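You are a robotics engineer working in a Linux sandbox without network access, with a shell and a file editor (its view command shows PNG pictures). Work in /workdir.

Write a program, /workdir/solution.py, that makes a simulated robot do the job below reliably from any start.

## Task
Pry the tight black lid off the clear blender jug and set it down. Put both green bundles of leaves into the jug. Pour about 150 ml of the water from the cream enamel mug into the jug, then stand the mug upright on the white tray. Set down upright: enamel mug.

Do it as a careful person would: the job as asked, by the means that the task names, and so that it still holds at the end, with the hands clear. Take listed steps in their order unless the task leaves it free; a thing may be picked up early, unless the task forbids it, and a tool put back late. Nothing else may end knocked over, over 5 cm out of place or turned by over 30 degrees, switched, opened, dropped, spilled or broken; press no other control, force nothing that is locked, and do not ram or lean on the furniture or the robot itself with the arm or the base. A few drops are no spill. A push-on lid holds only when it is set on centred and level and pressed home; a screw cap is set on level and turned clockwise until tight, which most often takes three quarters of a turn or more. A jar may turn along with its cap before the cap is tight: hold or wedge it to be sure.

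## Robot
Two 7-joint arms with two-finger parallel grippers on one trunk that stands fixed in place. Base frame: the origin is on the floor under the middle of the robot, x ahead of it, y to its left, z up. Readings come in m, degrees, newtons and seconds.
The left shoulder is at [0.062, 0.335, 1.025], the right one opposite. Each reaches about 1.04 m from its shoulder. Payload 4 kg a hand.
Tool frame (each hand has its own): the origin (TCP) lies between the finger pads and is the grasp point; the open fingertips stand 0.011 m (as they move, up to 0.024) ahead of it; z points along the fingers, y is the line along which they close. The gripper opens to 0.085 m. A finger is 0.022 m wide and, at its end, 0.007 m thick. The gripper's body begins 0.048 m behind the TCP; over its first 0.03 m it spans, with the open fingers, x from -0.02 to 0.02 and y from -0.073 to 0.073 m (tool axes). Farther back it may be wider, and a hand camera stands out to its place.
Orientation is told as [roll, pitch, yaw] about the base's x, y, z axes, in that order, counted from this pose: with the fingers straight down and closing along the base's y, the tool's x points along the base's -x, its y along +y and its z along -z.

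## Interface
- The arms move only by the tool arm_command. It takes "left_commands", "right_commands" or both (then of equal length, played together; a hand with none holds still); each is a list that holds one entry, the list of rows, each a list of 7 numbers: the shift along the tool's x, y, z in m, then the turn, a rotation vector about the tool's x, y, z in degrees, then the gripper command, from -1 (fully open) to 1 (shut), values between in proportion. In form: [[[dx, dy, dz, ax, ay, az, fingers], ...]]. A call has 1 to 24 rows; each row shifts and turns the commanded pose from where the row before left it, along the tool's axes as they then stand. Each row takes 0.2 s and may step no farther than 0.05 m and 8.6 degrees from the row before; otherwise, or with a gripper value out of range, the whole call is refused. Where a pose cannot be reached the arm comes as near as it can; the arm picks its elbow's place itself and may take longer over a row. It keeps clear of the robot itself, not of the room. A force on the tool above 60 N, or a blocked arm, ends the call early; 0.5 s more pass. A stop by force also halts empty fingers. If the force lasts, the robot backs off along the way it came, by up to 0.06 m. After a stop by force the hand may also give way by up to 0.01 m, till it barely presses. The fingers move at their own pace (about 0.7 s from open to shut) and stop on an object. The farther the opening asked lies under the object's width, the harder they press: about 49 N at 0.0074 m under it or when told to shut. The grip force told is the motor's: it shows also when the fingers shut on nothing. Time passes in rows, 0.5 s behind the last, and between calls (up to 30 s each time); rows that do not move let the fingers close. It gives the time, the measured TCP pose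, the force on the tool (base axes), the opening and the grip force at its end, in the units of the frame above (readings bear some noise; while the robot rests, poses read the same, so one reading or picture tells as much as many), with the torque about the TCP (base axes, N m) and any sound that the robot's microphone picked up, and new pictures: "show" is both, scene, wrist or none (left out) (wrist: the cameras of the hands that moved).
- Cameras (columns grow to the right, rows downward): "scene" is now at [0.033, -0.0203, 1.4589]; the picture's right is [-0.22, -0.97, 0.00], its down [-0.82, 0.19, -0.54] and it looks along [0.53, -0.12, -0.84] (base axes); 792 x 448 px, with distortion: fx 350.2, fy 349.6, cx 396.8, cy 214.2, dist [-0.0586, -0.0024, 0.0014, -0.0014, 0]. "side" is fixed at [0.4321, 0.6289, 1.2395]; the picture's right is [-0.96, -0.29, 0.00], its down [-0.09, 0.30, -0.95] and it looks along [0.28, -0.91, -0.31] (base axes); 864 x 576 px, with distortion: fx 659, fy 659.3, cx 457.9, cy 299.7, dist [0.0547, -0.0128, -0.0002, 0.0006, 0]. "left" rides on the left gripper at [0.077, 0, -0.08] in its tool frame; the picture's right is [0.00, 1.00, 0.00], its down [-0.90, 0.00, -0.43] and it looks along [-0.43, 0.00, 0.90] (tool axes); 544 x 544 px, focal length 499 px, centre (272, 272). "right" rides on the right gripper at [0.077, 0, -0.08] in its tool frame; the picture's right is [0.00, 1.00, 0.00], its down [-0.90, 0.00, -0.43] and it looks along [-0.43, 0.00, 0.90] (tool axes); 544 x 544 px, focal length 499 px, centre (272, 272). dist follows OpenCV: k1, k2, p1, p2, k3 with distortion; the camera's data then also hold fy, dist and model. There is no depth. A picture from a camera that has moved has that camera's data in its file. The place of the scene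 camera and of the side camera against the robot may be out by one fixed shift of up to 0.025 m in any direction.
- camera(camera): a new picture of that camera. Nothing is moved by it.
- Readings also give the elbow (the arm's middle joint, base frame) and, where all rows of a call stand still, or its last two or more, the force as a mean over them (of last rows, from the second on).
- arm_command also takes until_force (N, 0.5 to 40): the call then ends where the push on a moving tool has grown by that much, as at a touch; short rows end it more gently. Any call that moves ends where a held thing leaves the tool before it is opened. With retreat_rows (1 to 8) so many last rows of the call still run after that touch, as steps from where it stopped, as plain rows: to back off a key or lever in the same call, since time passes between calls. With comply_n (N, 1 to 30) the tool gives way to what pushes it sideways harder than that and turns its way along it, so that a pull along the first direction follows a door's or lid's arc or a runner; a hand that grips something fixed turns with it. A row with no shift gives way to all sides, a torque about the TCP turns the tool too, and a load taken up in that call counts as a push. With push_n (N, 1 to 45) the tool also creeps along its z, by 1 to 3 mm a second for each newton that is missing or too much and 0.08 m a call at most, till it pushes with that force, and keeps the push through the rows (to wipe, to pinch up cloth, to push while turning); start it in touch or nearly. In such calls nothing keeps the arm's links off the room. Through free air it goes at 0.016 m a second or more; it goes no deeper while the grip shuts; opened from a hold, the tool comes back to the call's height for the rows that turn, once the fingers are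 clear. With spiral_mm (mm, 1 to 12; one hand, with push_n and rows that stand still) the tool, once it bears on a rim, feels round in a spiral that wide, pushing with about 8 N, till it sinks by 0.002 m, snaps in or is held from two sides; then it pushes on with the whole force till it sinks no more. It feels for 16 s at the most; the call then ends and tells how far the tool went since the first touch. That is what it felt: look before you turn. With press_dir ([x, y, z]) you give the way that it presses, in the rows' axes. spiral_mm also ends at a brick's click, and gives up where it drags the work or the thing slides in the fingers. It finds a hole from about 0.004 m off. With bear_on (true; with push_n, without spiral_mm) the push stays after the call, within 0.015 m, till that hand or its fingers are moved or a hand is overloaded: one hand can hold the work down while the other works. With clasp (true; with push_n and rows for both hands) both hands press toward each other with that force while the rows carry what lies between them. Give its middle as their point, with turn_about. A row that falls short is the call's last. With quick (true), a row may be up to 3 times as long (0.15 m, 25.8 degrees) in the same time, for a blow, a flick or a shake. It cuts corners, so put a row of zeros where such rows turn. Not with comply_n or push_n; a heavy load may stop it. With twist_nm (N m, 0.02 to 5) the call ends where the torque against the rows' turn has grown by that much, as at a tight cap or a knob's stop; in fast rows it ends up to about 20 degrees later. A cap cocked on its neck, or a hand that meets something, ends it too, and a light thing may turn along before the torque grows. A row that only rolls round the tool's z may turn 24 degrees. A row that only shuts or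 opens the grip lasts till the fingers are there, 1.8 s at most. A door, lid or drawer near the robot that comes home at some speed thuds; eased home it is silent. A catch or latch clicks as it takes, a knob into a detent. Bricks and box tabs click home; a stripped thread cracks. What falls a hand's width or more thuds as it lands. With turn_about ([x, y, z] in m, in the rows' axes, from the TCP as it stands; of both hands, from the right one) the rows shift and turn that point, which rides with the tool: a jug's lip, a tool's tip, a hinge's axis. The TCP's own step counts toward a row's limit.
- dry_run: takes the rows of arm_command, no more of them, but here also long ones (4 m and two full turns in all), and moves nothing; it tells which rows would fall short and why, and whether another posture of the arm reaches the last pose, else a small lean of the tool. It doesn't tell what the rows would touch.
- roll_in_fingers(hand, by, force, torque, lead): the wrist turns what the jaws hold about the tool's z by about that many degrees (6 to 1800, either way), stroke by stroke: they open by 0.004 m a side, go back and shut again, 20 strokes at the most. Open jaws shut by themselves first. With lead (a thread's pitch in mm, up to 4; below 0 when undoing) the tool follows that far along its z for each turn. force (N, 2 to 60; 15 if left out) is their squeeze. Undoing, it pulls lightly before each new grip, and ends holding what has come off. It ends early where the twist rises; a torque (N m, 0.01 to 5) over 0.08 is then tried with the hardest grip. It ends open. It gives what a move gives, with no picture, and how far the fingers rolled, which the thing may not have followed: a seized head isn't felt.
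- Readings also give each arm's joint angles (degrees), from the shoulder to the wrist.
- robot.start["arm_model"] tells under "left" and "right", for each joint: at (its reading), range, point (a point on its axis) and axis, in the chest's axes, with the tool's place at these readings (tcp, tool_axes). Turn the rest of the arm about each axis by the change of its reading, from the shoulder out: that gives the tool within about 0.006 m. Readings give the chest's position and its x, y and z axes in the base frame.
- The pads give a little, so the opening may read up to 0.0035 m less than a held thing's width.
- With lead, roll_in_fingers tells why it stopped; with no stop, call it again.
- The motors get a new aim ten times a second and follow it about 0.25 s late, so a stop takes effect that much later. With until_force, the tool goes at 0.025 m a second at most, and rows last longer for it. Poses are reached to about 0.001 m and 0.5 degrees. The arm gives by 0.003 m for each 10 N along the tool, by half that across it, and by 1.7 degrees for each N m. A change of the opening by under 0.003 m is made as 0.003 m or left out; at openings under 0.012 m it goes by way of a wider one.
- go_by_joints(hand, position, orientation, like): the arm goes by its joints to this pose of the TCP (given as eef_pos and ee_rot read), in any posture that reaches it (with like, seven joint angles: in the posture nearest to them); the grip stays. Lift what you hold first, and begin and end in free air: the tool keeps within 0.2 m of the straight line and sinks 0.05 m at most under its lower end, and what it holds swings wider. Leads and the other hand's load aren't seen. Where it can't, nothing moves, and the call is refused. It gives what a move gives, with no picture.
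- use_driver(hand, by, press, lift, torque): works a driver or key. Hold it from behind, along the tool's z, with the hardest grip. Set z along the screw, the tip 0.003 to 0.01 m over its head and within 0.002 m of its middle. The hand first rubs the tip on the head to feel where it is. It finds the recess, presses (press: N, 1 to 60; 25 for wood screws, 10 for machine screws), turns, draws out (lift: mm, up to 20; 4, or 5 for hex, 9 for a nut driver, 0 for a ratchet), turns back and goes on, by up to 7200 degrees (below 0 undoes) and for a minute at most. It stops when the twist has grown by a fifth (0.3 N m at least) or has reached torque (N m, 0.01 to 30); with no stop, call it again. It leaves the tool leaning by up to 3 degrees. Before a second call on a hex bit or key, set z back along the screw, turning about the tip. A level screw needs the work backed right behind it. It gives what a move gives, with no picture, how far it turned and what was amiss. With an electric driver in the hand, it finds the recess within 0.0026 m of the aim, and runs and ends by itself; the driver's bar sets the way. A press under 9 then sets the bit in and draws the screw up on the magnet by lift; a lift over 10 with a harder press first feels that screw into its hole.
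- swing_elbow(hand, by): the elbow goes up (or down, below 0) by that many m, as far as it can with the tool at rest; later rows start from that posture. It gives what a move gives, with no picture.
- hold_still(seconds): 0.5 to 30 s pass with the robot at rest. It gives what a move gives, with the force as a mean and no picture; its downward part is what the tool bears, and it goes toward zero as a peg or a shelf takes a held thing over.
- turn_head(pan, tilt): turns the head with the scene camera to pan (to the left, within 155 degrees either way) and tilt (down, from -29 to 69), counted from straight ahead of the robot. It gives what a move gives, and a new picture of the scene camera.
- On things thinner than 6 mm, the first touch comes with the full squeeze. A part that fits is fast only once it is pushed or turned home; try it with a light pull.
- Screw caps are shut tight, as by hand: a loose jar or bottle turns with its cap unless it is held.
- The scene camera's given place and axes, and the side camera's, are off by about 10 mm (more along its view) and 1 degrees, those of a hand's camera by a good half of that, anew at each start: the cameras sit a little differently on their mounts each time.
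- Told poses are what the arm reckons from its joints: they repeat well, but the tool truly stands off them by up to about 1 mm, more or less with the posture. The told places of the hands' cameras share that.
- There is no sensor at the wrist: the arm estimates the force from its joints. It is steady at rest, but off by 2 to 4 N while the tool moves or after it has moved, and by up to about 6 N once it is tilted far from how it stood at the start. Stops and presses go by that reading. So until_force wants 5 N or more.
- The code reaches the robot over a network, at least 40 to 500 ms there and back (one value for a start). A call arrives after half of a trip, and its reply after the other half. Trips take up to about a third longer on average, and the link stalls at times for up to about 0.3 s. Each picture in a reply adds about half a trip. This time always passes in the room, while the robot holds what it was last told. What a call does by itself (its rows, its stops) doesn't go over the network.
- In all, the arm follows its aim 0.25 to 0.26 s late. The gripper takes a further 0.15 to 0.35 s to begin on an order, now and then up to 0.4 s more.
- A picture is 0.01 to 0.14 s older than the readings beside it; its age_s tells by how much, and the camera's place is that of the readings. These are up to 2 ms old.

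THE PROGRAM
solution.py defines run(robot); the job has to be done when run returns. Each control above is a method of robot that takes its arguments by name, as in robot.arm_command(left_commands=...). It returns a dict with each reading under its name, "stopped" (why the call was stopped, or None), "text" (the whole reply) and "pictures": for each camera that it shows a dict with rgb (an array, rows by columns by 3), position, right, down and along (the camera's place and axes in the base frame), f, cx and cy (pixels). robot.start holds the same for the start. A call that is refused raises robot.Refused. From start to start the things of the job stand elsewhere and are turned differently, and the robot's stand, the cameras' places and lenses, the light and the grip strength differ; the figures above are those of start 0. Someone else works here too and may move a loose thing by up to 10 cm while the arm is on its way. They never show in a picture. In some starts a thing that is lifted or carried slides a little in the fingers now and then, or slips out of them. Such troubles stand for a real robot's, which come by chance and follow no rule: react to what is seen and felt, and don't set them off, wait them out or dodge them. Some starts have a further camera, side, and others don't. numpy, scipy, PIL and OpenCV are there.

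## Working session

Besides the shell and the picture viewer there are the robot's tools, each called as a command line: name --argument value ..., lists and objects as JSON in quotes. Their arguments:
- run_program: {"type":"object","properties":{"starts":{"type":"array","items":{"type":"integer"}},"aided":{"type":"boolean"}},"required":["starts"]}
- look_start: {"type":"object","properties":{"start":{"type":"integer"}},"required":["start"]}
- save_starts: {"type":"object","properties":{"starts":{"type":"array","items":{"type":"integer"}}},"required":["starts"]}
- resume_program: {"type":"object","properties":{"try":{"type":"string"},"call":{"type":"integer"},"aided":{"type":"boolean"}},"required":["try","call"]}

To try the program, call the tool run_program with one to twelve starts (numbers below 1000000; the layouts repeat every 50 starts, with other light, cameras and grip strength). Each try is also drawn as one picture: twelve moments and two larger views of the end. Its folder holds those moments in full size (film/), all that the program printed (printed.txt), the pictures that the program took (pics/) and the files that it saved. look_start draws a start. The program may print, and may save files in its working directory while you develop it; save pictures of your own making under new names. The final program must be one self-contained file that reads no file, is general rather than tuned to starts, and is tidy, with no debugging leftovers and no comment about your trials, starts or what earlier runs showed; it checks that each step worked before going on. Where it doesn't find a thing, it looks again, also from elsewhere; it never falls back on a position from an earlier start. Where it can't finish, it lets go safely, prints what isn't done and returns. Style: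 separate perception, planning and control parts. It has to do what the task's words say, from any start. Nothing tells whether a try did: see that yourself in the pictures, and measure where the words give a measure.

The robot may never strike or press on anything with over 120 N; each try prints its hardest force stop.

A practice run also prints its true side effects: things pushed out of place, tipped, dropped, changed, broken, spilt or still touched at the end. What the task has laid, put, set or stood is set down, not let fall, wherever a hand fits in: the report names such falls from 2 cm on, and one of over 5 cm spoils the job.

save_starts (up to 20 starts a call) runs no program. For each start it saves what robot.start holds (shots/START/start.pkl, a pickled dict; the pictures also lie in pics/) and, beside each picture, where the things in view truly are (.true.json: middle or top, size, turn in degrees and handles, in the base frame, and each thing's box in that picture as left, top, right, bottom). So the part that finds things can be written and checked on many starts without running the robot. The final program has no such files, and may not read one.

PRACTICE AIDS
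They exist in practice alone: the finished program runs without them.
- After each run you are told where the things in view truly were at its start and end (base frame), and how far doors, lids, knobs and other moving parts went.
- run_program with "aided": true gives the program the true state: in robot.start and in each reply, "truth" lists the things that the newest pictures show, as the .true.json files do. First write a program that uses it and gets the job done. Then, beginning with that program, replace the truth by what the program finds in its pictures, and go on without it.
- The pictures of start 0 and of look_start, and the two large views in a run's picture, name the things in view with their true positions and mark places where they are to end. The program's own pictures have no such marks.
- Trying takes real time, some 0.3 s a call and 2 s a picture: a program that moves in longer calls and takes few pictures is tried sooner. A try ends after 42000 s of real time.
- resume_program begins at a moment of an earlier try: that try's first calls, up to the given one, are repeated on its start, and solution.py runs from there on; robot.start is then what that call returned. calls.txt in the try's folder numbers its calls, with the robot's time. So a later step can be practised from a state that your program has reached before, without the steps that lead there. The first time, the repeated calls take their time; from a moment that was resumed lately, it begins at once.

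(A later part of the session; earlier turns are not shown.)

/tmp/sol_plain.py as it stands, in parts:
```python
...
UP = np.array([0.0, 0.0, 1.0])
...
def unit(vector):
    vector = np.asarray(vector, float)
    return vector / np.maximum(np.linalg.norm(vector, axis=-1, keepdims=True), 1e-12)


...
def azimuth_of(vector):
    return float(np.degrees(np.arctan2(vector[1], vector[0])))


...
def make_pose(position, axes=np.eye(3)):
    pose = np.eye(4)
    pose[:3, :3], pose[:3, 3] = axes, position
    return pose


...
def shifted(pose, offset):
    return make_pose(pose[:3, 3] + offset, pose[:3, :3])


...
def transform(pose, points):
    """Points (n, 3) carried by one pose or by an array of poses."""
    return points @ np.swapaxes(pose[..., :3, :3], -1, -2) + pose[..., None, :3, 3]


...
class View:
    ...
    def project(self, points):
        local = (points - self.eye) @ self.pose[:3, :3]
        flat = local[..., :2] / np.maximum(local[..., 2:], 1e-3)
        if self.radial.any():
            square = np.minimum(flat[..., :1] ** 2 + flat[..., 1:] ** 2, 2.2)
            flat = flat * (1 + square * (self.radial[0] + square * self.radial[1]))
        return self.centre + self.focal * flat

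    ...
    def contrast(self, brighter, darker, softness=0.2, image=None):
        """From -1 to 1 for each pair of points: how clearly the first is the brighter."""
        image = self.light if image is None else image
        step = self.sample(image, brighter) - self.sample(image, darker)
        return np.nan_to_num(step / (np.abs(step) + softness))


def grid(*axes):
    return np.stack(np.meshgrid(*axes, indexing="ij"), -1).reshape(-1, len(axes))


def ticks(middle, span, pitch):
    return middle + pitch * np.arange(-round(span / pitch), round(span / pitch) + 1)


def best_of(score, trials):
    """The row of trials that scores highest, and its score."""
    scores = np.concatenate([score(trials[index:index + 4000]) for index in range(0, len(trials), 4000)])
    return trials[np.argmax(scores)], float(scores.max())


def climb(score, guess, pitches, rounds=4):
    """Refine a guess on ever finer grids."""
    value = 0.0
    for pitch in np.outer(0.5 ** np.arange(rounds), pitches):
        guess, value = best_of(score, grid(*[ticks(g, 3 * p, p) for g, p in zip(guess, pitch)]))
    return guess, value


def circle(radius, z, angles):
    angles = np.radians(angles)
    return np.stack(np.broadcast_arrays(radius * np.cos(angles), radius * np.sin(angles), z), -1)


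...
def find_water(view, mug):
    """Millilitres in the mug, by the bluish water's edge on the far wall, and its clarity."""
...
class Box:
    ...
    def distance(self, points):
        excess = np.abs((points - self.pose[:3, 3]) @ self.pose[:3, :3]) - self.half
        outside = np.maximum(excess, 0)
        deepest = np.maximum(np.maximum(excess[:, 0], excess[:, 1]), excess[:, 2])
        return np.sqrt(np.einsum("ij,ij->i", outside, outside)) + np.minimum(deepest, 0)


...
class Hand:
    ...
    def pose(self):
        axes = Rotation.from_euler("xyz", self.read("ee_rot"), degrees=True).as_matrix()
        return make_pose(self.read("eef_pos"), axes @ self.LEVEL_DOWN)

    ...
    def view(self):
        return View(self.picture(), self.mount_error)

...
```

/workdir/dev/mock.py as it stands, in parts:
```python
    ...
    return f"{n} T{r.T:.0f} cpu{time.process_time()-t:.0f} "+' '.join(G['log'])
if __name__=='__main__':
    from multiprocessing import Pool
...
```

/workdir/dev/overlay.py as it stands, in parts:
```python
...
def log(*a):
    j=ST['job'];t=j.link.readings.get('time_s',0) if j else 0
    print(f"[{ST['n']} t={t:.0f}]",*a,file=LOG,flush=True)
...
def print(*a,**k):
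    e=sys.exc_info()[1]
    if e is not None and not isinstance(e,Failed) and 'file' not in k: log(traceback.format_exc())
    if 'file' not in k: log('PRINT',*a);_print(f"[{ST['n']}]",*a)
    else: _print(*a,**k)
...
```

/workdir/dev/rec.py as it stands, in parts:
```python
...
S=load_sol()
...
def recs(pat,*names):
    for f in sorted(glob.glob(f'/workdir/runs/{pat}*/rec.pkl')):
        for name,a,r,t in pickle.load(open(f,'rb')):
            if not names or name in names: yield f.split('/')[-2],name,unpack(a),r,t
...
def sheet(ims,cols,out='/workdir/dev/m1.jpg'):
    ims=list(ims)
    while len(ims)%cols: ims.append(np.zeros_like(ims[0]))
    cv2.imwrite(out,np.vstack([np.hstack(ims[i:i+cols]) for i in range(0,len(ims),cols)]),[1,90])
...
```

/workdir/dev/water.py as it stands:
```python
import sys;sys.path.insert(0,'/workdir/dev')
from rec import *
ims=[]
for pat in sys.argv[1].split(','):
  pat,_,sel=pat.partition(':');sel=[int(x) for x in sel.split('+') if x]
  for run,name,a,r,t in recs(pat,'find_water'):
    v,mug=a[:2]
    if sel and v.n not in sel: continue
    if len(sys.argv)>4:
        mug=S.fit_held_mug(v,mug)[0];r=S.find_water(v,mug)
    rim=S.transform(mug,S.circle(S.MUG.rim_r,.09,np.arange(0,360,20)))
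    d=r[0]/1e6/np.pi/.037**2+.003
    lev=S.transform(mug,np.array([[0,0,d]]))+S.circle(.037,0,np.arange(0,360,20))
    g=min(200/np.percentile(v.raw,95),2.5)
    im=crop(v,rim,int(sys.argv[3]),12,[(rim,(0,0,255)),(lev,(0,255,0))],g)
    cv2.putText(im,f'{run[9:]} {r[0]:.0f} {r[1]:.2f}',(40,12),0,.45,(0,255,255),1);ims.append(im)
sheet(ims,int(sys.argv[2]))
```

View /workdir/dev/m1.jpg

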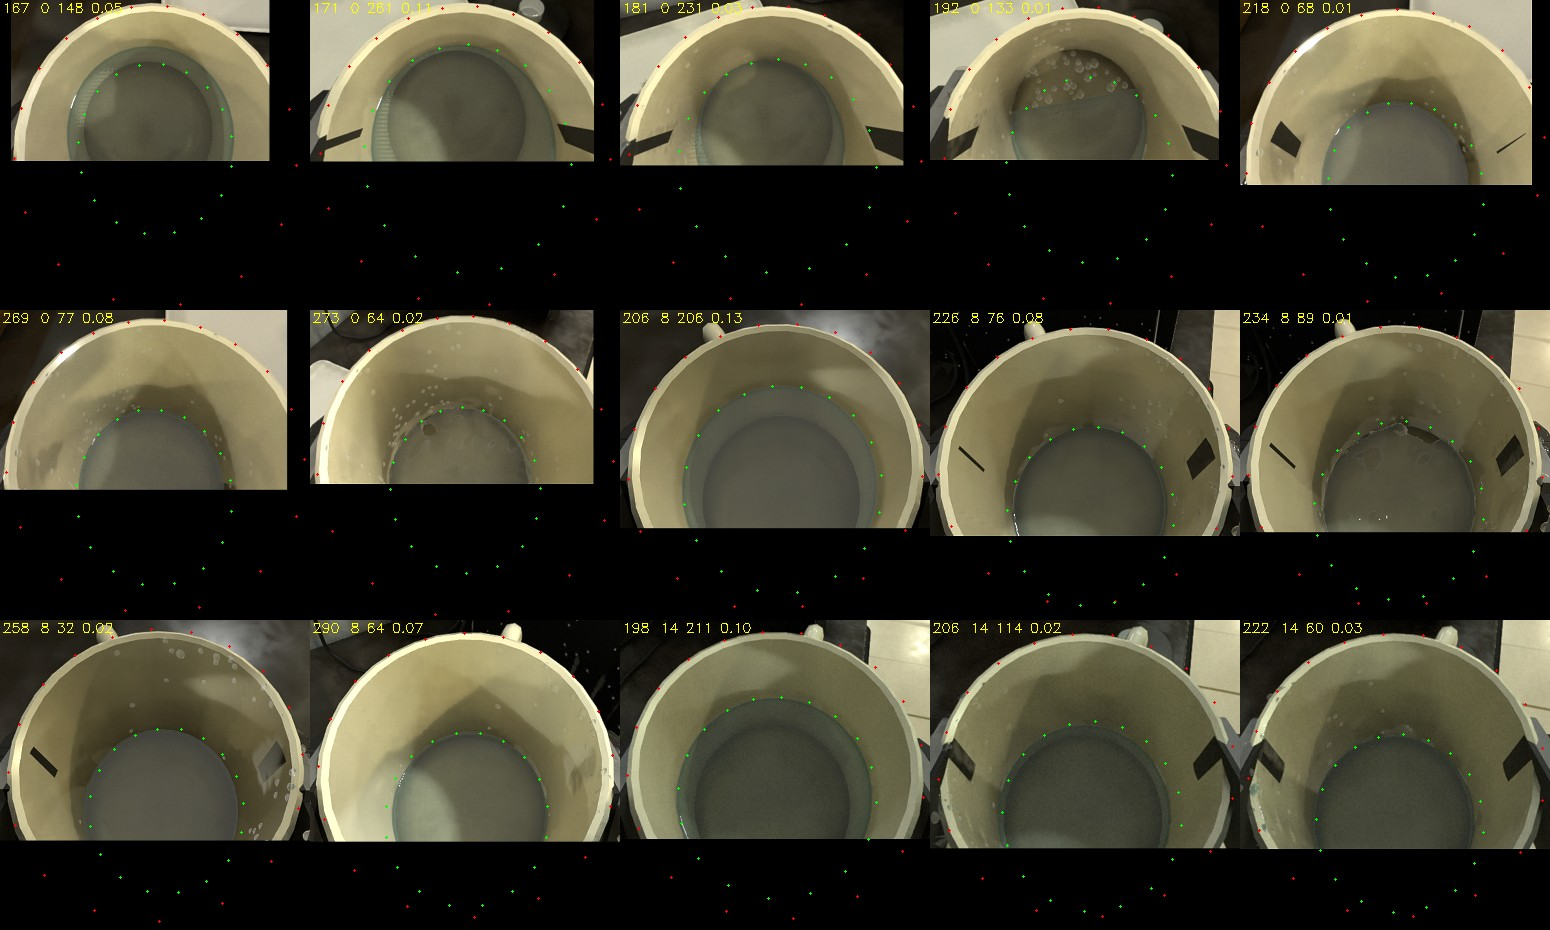

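```bash
cd /workdir; for r in 0 4 14 8; do echo "--- $r"; awk '/== take_mug/{f=1} /== (recover|stand_mug)/{if(f)exit} f' runs/028_start$r/log.txt | grep -E "the mug|TRUTH|open 0.067" | sed -E 's/ +/ /g; s/([ -\[])0\.([0-9])/\1.\2/g; s/F \[[^]]*\]//; s/open .0670//;s/TRUTH enamel cup//' | cut -c1-150 | head -$([ $r = 0 ] && echo 30 || echo 13); done
```

```text
--- 0
[160 t=339] travel [left, the mug] -> plan c=1.28 [P(.528,.055,.850 x@8 z@8/45), P(.610,.067,.828 x@8 z@8/45)] q=[ 51. 39. 0. 116. -86. -37. 37.] None
[165 t=348]  [ .596 .069 .825 178. 0. ]
[168 t=358]  [ .586 -.07 1.019 154. 8. ]
[169 t=360]  [ .578 -.226 1.015 141. 17. ]
[173 t=369]  [ .57 -.243 1.017 152. 28. ]
[174 t=375]  [ .569 -.244 1.009 155. 39. ]
[175 t=380]  [ .57 -.243 1.01 158. 52. ]
[176 t=386]  [ .574 -.239 1.012 160. 65. ]
[177 t=388]  [ .575 -.237 1.012 160. 69. ]
[179 t=395]  [ .583 -.228 1.022 139. 25. ]
[183 t=404]  [ .567 -.246 1.008 155. 34. ]
[184 t=410]  [ .566 -.247 1.005 158. 45. ]
[185 t=415]  [ .568 -.245 1.008 160. 58. ]
[186 t=420]  [ .572 -.241 1.012 162. 71. ]
[187 t=424]  [ .575 -.236 1.008 162. 80. ]
[188 t=428] TRUTH bundle [ .621 -.226 .853 38. 105. ]
[189 t=433]  [ .572 -.239 1.026 148. 22. ]
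[190 t=435]  [ .582 -.227 1.016 138. 26. ]
--- 4
[134 t=282] travel [left, the mug] -> plan c=.78 [P(.760,.346,.853 x@-72 z@-72/30), P(.785,.268,.831 x@-72 z@-72/30)] q=[-24. 71. 0. 48. -61. 81. 118.
[139 t=290]  [ .789 .249 .825 -84. 0. ]
[142 t=300]  [ .773 .119 1.05 -79. 1. ]
[143 t=305]  [ .734 -.231 1.049 -65. 4. ]
[144 t=308]  [ .713 -.405 1.05 -58. 5. ]
[148 t=318]  [ .699 -.419 1.045 -51. 45. ]
[149 t=323]  [ .7 -.417 1.043 -48. 60. ]
[150 t=327]  [ .703 -.415 1.045 -46. 70. ]
[152 t=334]  [ .712 -.407 1.051 -58. 3. ]
[156 t=343]  [ .701 -.416 1.043 -49. 62. ]
[157 t=348]  [ .704 -.413 1.045 -47. 74. ]
[159 t=355]  [ .712 -.405 1.051 -58. 2. ]
[163 t=364]  [ .702 -.416 1.044 -48. 65. ]
--- 14
[155 t=332] travel [left, the mug] -> plan c=.59 [P(.614,.425,.848 x@-64 z@-64/15), P(.650,.351,.826 x@-64 z@-64/15)] q=[-55. 70. -26. 80. -50. 70. 13
[159 t=340]  [ .654 .333 .805 -86. 0. ]
[160 t=341]  [ .654 .333 .824 -86. 0. ]
[163 t=351]  [ .653 .197 1.033 -89. 2. ]
[164 t=357]  [ .648 -.161 1.03 -97. 4. ]
[165 t=358]  [ .648 -.191 1.029 -97. 4. ]
--- 8
[199 t=416] travel [left, the mug] -> plan c=.76 [P(.716,.255,.853 x@-88 z@-88/30), P(.719,.173,.831 x@-88 z@-88/30)] q=[-25. 74. -26. 46. -34. 79. 11
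[204 t=424]  [ .726 .162 .825 -59. 0. ]
[207 t=434]  [ .715 .027 1.049 -55. 1. ]
[208 t=439]  [ .685 -.329 1.048 -49. 4. ]
[212 t=447]  [ .7 -.317 1.041 -52. 45. ]
[213 t=453]  [ .697 -.318 1.04 -53. 59. ]
[214 t=457]  [ .696 -.32 1.043 -54. 70. ]
[216 t=464]  [ .684 -.33 1.05 -49. 4. ]
[220 t=474]  [ .698 -.318 1.04 -53. 60. ]
[221 t=479]  [ .695 -.322 1.044 -54. 74. ]
[222 t=482]  [ .692 -.323 1.045 -55. 81. ]
[224 t=489]  [ .685 -.33 1.05 -51. 5. ]
[228 t=497]  [ .696 -.319 1.042 -56. 62. ]
```

```bash
cd /workdir; for r in 028_start0 028_start4 028_start14 028_start8 016_start9 015_start9 016_start16; do echo "--- $r"; awk '/== (take_mug|pour_water)/{f=1} f' runs/$r/log.txt | grep -E "the mug\]|open 0.06[0-9]" | sed -E 's/.*the mug.*(z@[^)]*)\).*/\1/; s/.*gap 0.0([0-9]+) ([0-9]+).*/\1:\2/' | head -24 | tr '\n' ' '; echo; done; python dev/water.py 015,016,02[0-4] 6 250
```

```text
--- 028_start0
z@8/45 783:49 783:48 741:48 741:47 741:48 741:47 741:47 741:48 741:47 741:47 741:47 741:47 741:47 741:47 741:47 741:47 741:47 741:47 741:46 741:46 741:47 z@8/30 744:47 
--- 028_start4
z@-72/30 78:46 78:46 78:45 78:45 78:45 78:45 78:45 78:46 78:45 78:45 78:45 78:46 78:45 78:45 78:45 78:46 78:45 78:46 78:45 78:45 
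--- 028_start14
z@-64/15 741:41 741:42 741:42 741:42 741:41 741:42 741:42 741:42 741:42 741:41 z@-72/30 76:38 76:38 76:38 76:39 76:39 76:39 76:38 743:41 741:40 741:41 741:40 741:40 
--- 028_start8
z@-88/30 768:40 768:40 768:40 752:35 752:36 752:35 752:35 752:35 752:35 752:35 752:35 74:39 74:39 74:39 74:39 74:40 74:40 74:40 74:39 74:40 z@-88/30 74:40 74:40 
--- 016_start9
z@88/15 792:46 792:46 792:46 792:46 792:47 792:46 792:47 792:46 792:46 792:46 792:47 792:46 792:47 792:46 792:47 792:47 792:47 598:0 
--- 015_start9

--- 016_start16
```

View /workdir/dev/m1.jpg

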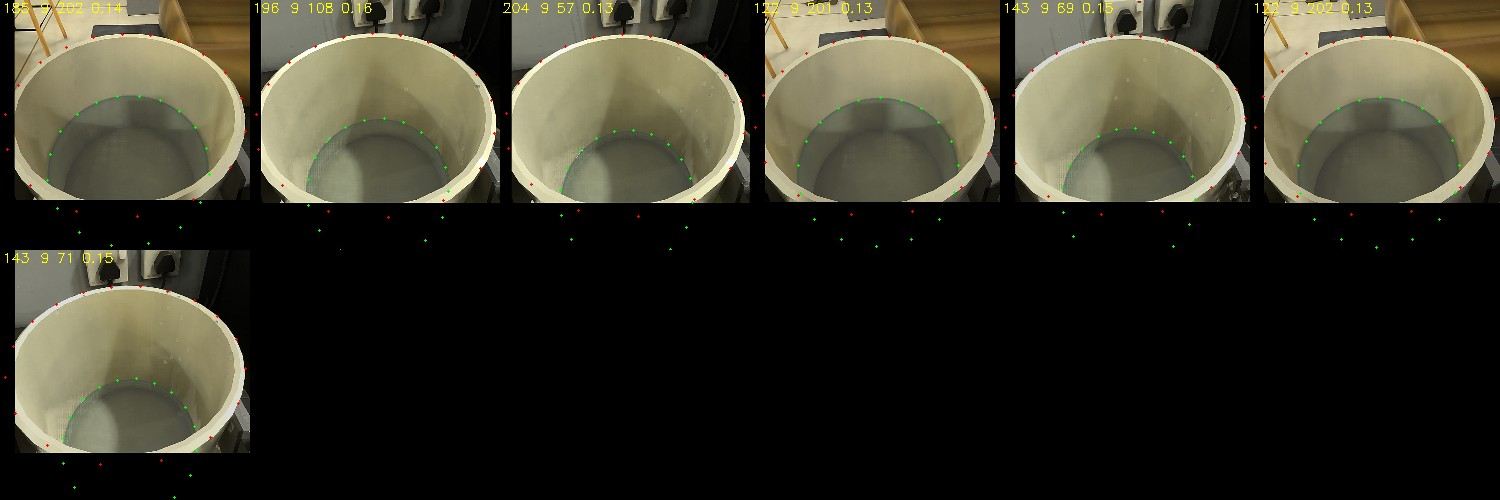

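```bash
cd /workdir; cat > /tmp/a.py <<'E'
import sys;sys.path.insert(0,'/workdir/dev')
from rec import *
last=None
for run,name,a,r,t in recs('028','fit_held_mug'):
    v=a[0];m=t[[k for k in t if 'enamel' in k][0]]
    if m[2]<0.84: R0=v.pose[:3,:3];print(run)
    up=v.pose[:3,:3]@R0.T@S.UP
    c=(m[:3]-v.eye)@v.pose[:3,:3]@R0.T
    fit=r[0][:3,2]
    print('  ',v.n,'true tilt',m[4],'rigid %.1f'%np.degrees(np.arccos(up[2])),'fit-vs-rigid %.1f'%np.degrees(np.arccos(min(1,fit@up))),'centre in hand',(c*1000).round(),'fit rim in hand',((S.transform(r[0],np.array([[0,0,.09]]))[0]-v.eye)@v.pose[:3,:3]@R0.T*1000).round())
E
python /tmp/a.py
```

```text
028_start0
   167 true tilt 0.0 rigid 0.0 fit-vs-rigid 14.1 centre in hand [ -17.   -5. -117.] fit rim in hand [  3.  -2. -75.]
   171 true tilt 17.0 rigid 14.2 fit-vs-rigid 22.5 centre in hand [ -20.   -3. -122.] fit rim in hand [  3.  -2. -82.]
   181 true tilt 25.0 rigid 22.2 fit-vs-rigid 20.8 centre in hand [ -19.   -3. -123.] fit rim in hand [  4.  -2. -82.]
   192 true tilt 26.0 rigid 20.5 fit-vs-rigid 19.4 centre in hand [ -20.   -2. -127.] fit rim in hand [  1.  -3. -87.]
028_start0
   218 true tilt 0.0 rigid 0.0 fit-vs-rigid 9.4 centre in hand [   9.    2. -116.] fit rim in hand [ 28.   4. -74.]
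028_start0
   243 true tilt 0.0 rigid 0.0 fit-vs-rigid 13.7 centre in hand [ -18.    1. -117.] fit rim in hand [  3.  -2. -75.]
028_start0
   269 true tilt 0.0 rigid 0.0 fit-vs-rigid 6.9 centre in hand [   9.    3. -116.] fit rim in hand [ 28.   2. -74.]
   273 true tilt 7.0 rigid 6.7 fit-vs-rigid 4.6 centre in hand [   8.    3. -117.] fit rim in hand [ 26.   1. -74.]
   281 true tilt 5.0 rigid 4.8 fit-vs-rigid 9.4 centre in hand [   8.    2. -116.] fit rim in hand [ 29.   3. -75.]
028_start14
   162 true tilt 0.0 rigid 0.0 fit-vs-rigid 1.2 centre in hand [  27.  -63. -111.] fit rim in hand [ 24. -53. -66.]
   167 true tilt 4.0 rigid 1.1 fit-vs-rigid 1.5 centre in hand [  28.  -63. -118.] fit rim in hand [ 23. -52. -72.]
028_start14
   193 true tilt 0.0 rigid 0.0 fit-vs-rigid 4.9 centre in hand [  11.  -42. -126.] fit rim in hand [  9. -33. -81.]
   198 true tilt 5.0 rigid 4.9 fit-vs-rigid 3.0 centre in hand [  11.  -43. -125.] fit rim in hand [  9. -32. -81.]
   206 true tilt 3.0 rigid 3.0 fit-vs-rigid 5.5 centre in hand [  10.  -43. -135.] fit rim in hand [ 10. -34. -92.]
   214 true tilt 5.0 rigid 5.3 fit-vs-rigid 4.8 centre in hand [  11.  -43. -134.] fit rim in hand [  9. -35. -92.]
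   222 true tilt 4.0 rigid 5.0 fit-vs-rigid 4.6 centre in hand [  10.  -43. -135.] fit rim in hand [  9. -34. -92.]
028_start4
   141 true tilt 0.0 rigid nan fit-vs-rigid 5.1 centre in hand [  14.  -50. -133.] fit rim in hand [ 13. -37. -88.]
   146 true tilt 5.0 rigid 5.5 fit-vs-rigid 3.8 centre in hand [  14.  -50. -133.] fit rim in hand [ 12. -37. -89.]
   154 true tilt 3.0 rigid 3.7 fit-vs-rigid 2.2 centre in hand [  14.  -51. -134.] fit rim in hand [ 12. -36. -89.]
   161 true tilt 2.0 rigid 2.1 fit-vs-rigid 3.1 centre in hand [  14.  -50. -134.] fit rim in hand [ 12. -37. -89.]
   168 true tilt 3.0 rigid 2.9 fit-vs-rigid 2.6 centre in hand [  14.  -50. -135.] fit rim in hand [ 12. -36. -89.]
028_start8
   206 true tilt 0.0 rigid 0.0 fit-vs-rigid 4.7 centre in hand [  10.  -38. -130.] fit rim in hand [  5. -32. -84.]
   210 true tilt 4.0 rigid 4.6 fit-vs-rigid 4.2 centre in hand [  11.  -39. -131.] fit rim in hand [  4. -32. -85.]
   218 true tilt 4.0 rigid 4.2 fit-vs-rigid 4.7 centre in hand [  11.  -40. -130.] fit rim in hand [  5. -32. -85.]
   226 true tilt 5.0 rigid 5.2 fit-vs-rigid 6.1 centre in hand [  11.  -40. -131.] fit rim in hand [  4. -35. -86.]
   234 true tilt 7.0 rigid 6.3 fit-vs-rigid 5.1 centre in hand [  10.  -41. -131.] fit rim in hand [  4. -34. -85.]
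028_start8
   258 true tilt 0.0 rigid nan fit-vs-rigid 2.6 centre in hand [   9.  -41. -131.] fit rim in hand [  5. -33. -86.]
028_start8
   285 true tilt 0.0 rigid nan fit-vs-rigid 4.3 centre in hand [  26.  -33. -130.] fit rim in hand [ 24. -24. -86.]
   290 true tilt 4.0 rigid 4.3 fit-vs-rigid 4.1 centre in hand [  28.  -32. -131.] fit rim in hand [ 24. -24. -86.]
```

```bash
cd /workdir; cat > /tmp/a.py <<'E'
import sys;sys.path.insert(0,'/workdir/dev')
from rec import *
ims=[]
want=[('028_start4',141),('028_start4',168),('028_start8',234),('028_start14',162),('028_start4',132),('028_start4',135)]
for run,name,a,r,t in recs('028','fit_held_mug','find_rim'):
    if (run,a[0].n) in want:
        print(run,a[0].n,name);g=min(220/np.percentile(a[0].raw,97),2.5);ims.append(np.uint8(np.clip(a[0].raw[...,::-1]*g,0,255)))
sheet(ims,3)
E
python /tmp/a.py
```

```text
028_start14 162 fit_held_mug
028_start4 132 find_rim
028_start4 135 find_rim
028_start4 141 fit_held_mug
028_start4 168 fit_held_mug
028_start8 234 fit_held_mug
```

View /workdir/dev/m1.jpg

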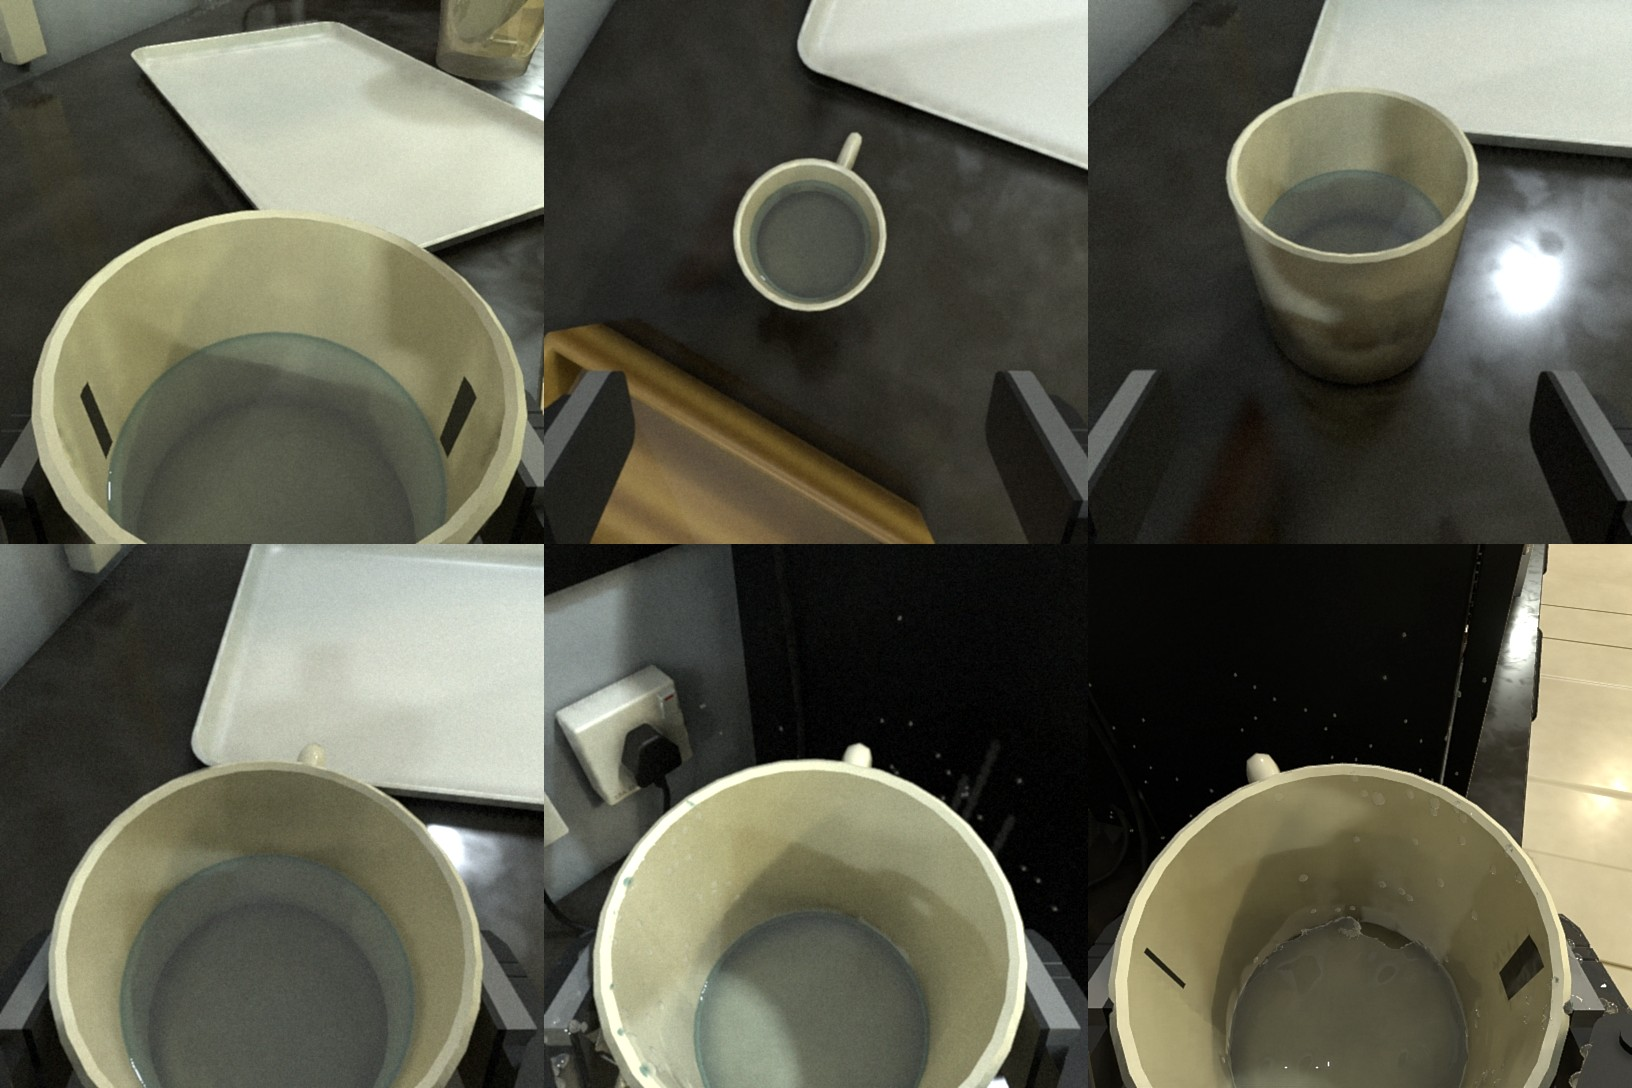

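```bash
cd /workdir; cat > dev/geo.py <<'E'
import sys;sys.path.insert(0,'/workdir/dev')
from rec import *
from scipy.optimize import least_squares
from scipy import ndimage
def edge_pts(v,C,r,ang,img,sign,w=10):
    P=C+S.circle(r,0,ang);p=v.project(P);n=S.unit(v.project(C+S.circle(r*1.01,0,ang))-p)
    t=np.arange(-w,w+.01,.25);q=(p[:,None]+t[:,None]*n[:,None]).astype(np.float32)
    val=cv2.remap(img,q,None,cv2.INTER_LINEAR,borderValue=np.nan)
    g=sign*ndimage.gaussian_filter1d(val,4,axis=1,order=1,mode='nearest');ok=~np.isnan(g).any(1)
    i=np.argmax(np.nan_to_num(g),1);return q[np.arange(len(q)),i][ok].astype(float)
def resid(v,C,r,pts):
    d=np.column_stack([(pts-v.centre)/v.focal,np.ones(len(pts))])@v.pose[:3,:3].T
    s=(C[2]-v.eye[2])/d[:,2];X=v.eye+s[:,None]*d
    return (np.hypot(*(X-C)[:,:2].T)-r)/s*499
def fit(v,C,r,ang,img,sign,free='xyz',ws=(14,7,4)):
    x=np.array([*C,r]);idx=['xyzr'.index(c) for c in free]
    for w in ws:
        pts=edge_pts(v,x[:3],x[3],ang,img,sign,w)
        def f(y):
            z=x.copy();z[idx]=y;return resid(v,z[:3],z[3],pts)
        o=least_squares(f,x[idx],loss='cauchy',f_scale=.7,x_scale=.001);x[idx]=o.x
    return x,np.median(np.abs(o.fun)),len(pts)
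if __name__=='__main__':
  for run,name,a,r,t in recs(sys.argv[1],'fit_held_mug','find_rim'):
    v=a[0]
    if name=='find_rim':
        if a[1] is not S.MUG: continue
        C=r[0]+[0,0,.0885]
    else:
        m=t[[k for k in t if 'enamel' in k][0]]
        if m[4]>.5: continue
        C=S.transform(r[0],np.array([[0,0,.0885]]))[0]
    az=S.azimuth_of(C-v.eye);steep=np.hypot(*(C-v.eye)[:2])<.05 and name=='find_rim'
    x,e,n=fit(v,C,.04,az+np.arange(-100,101,2.) if not steep else np.arange(0,360,2.),v.light,-1)
    xi,ei,_=fit(v,x[:3],.0368,az+np.arange(-180,180,2.),v.light,1,'r',(4,3))
    blue=np.ascontiguousarray(np.log(v.rgb[...,2]/v.rgb[...,0]))
    ml,_=S.find_water(v,S.make_pose(x[:3]-[0,0,.0885]));W=x[:3]+[0,0,-.0885+.003+ml/1e6/np.pi/.037**2]
    ang=az+(np.arange(0,360,2.) if steep else np.arange(-80,81,2.))
    out=[]
    for free in ('z','zr','xyz'):
        y,ew,_=fit(v,W,.0365,ang,blue,-1,free,(8,5,3));out.append(f'{free}:{((y[:3]-x[:3])*1000).round(1)} r{y[3]*1000:.1f} e{ew:.2f}')
    print(run[9:],v.n,name[:8],'d%.3f'%np.linalg.norm(x[:3]-v.eye),'z%.4f'%x[2],'e%.2f'%e,'rin%.1f'%(xi[3]*1000),*out)
E
python dev/geo.py 028_start4;python dev/geo.py 028_start14 | head -4;python dev/geo.py 028_start8 | head -4; python dev/geo.py 028_start0 | head -4
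```

```text
4 25 find_rim d0.319 z0.8536 e0.00 rin36.1 z:[  0.    0.  -40.8] r36.5 e0.25 zr:[  0.    0.  -35.7] r35.9 e0.25 xyz:[  0.3  -0.4 -42.1] r36.5 e0.25
4 132 find_rim d0.261 z0.8519 e0.01 rin36.2 z:[  0.    0.  -39.7] r36.5 e0.26 zr:[  0.    0.  -38.6] r36.3 e0.25 xyz:[ -0.2  -0.2 -40. ] r36.5 e0.24
4 135 find_rim d0.164 z0.8490 e0.76 rin36.5 z:[  0.    0.  -38.5] r36.5 e0.31 zr:[  0.    0.  -38.8] r36.8 e0.32 xyz:[ -0.5   1.  -37.4] r36.5 e0.32
4 141 fit_held d0.097 z0.8686 e0.40 rin36.7 z:[  0.   0. -38.] r36.5 e0.29 zr:[  0.    0.  -38.9] r37.0 e0.30 xyz:[ -0.3   0.3 -37.6] r36.5 e0.28
4 181 find_rim d0.266 z0.8511 e0.50 rin37.0 z:[  0.    0.  -72.8] r36.5 e0.26 zr:[  0.    0.  -75.2] r36.8 e0.26 xyz:[  0.    0.2 -72.4] r36.5 e0.26
14 24 find_rim d0.310 z0.8509 e0.02 rin36.3 z:[  0.    0.  -39.2] r36.5 e0.50 zr:[  0.    0.  -34.4] r35.8 e0.26 xyz:[ -0.3  -0.7 -41.5] r36.5 e0.25
14 151 find_rim d0.251 z0.8495 e0.01 rin36.4 z:[  0.    0.  -39.6] r36.5 e0.25 zr:[  0.    0.  -41.1] r36.7 e0.25 xyz:[ -0.1   0.1 -39.3] r36.5 e0.24
14 156 find_rim d0.164 z0.8497 e0.66 rin36.8 z:[  0.   0. -39.] r36.5 e0.44 zr:[  0.    0.  -38.5] r35.9 e0.50 xyz:[  0.8  -2.  -40.5] r36.5 e0.49
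14 162 fit_held d0.087 z0.8692 e0.44 rin36.8 z:[  0.    0.  -38.6] r36.5 e0.33 zr:[  0.    0.  -39.1] r36.9 e0.31 xyz:[ -0.4   0.6 -37.8] r36.5 e0.27
8 24 find_rim d0.316 z0.8511 e0.01 rin36.4 z:[  0.    0.  -39.5] r36.5 e0.25 zr:[  0.    0.  -37.7] r36.3 e0.26 xyz:[ -0.2  -0.3 -39.7] r36.5 e0.01
8 197 find_rim d0.258 z0.8512 e0.02 rin36.5 z:[  0.   0. -40.] r36.5 e0.25 zr:[  0.    0.  -40.2] r36.5 e0.24 xyz:[ -0.1  -0.  -40.1] r36.5 e0.24
8 200 find_rim d0.157 z0.8500 e0.26 rin36.7 z:[  0.    0.  -39.1] r36.5 e0.31 zr:[  0.    0.  -39.4] r36.7 e0.31 xyz:[ -0.2   0.7 -38.5] r36.5 e0.02
8 206 fit_held d0.091 z0.8702 e0.30 rin36.8 z:[  0.    0.  -38.7] r36.5 e0.28 zr:[  0.    0.  -39.2] r36.8 e0.28 xyz:[ -0.2   0.3 -38.3] r36.5 e0.27
0 26 find_rim d0.299 z0.8528 e0.01 rin36.2 z:[  0.    0.  -41.3] r36.5 e0.26 zr:[  0.    0.  -36.6] r35.8 e0.25 xyz:[  0.   -0.6 -43.3] r36.5 e0.23
0 156 find_rim d0.240 z0.8519 e0.01 rin36.3 z:[  0.    0.  -40.9] r36.5 e0.48 zr:[  0.    0.  -36.9] r35.8 e0.25 xyz:[ -0.1  -0.4 -42. ] r36.5 e0.24
0 161 find_rim d0.123 z0.8497 e0.72 rin36.5 z:[  0.   0. -39.] r36.5 e0.32 zr:[  0.    0.  -38.5] r36.1 e0.51 xyz:[  1.   -0.1 -40. ] r36.5 e0.27
0 167 fit_held d0.073 z0.8691 e2.16 rin37.5 z:[  0.    0.  -33.5] r36.5 e1.66 zr:[  0.    0.  -52.6] r42.9 e2.01 xyz:[ -5.2   3.7 -22.5] r36.5 e1.40
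```

```bash
cd /workdir; cat > dev/wfit.py <<'E'
import sys;sys.path.insert(0,'/workdir/dev')
from rec import *
from scipy import ndimage
MUG=S.MUG;UP=S.UP;RIN=.0368;BEAD=.0016
def lip_marks(view,mug,spread):
    ang=np.arange(0,360,5.)
    line=S.transform(mug,S.circle(MUG.rim_r-BEAD,MUG.height-BEAD,ang));tang=S.circle(1,0,ang+90)@mug[:3,:3].T
    ray=S.unit(line-view.eye);out=S.unit(np.cross(ray,tang))
    out*=np.sign(np.einsum('ij,ij->i',out,line-S.transform(mug,np.array([[0,0,MUG.height-BEAD]]))))[:,None]
    return [line+k*out for k in(BEAD-spread,BEAD+spread,spread-BEAD,-spread-BEAD)]
def lip_score(view,mug,spread):
    marks=lip_marks(view,mug,spread)
    def score(sh):
        a,b,c,d=(m+(sh@mug[:3,:3].T)[:,None] for m in marks)
        o=view.contrast(a,b,.1).reshape(len(sh),12,-1).mean(2)
        return (np.abs(o).mean(1)+view.contrast(c,d,.1).mean(1))/2
    return score
def fit_lip(view,mug):
    sh,_=S.best_of(lip_score(view,mug,.0014),S.grid(S.ticks(0,.009,.0015),S.ticks(0,.009,.0015),S.ticks(-.008,.016,.002)))
    for sp in(.0008,.0004):
        m=S.shifted(mug,mug[:3,:3]@sh);d,c=S.climb(lip_score(view,m,sp),np.zeros(3),[sp/2,sp/2,sp],2);sh=sh+d
    return S.shifted(mug,mug[:3,:3]@sh),c
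def profiles(view,mug):
    depths=np.arange(0,.08,.00025);ang=S.azimuth_of(mug[:3,3]-view.eye)+np.arange(-90,91,3)
    wall=S.transform(mug,depths[:,None]*UP)[:,None]+S.circle(RIN,0,ang)
    lg=np.log(view.rgb);out=[]
    for im,soft in((lg[...,2]-lg[...,0],.04),(-view.light,.12)):
        c=view.contrast(wall-.001*UP,wall+.001*UP,soft,np.ascontiguousarray(im));out.append(c.mean(1))
    return depths,out
if __name__=='__main__':
  ims=[]
  for run,name,a,r,t in recs(sys.argv[1],'fit_held_mug'):
    v=a[0];m=t[[k for k in t if 'enamel' in k][0]]
    if m[2]<0.84: H=np.linalg.inv(v.pose)@a[1]
    mug,c=fit_lip(v,v.pose@H);H=np.linalg.inv(v.pose)@mug
    d,(b,l)=profiles(v,mug)
    im=np.full((110,330,3),255,np.uint8)
    for y,col in((b,(255,0,0)),(l,(0,0,0))): cv2.polylines(im,[np.int32(np.c_[np.arange(len(y)),90-y*110])],0,col)
    cv2.line(im,(0,90),(320,90),(0,0,255));cv2.putText(im,f'{run[9:]} {v.n} lip{c:.2f} {(d[b.argmax()]-.003)*4254:.0f} {(d[l.argmax()]-.003)*4254:.0f} tilt{m[4]:.0f}',(80,12),0,.42,(0,90,0),1);ims.append(im)
  sheet(ims,4)
E
python dev/wfit.py 028
```

```text
(no output)
```

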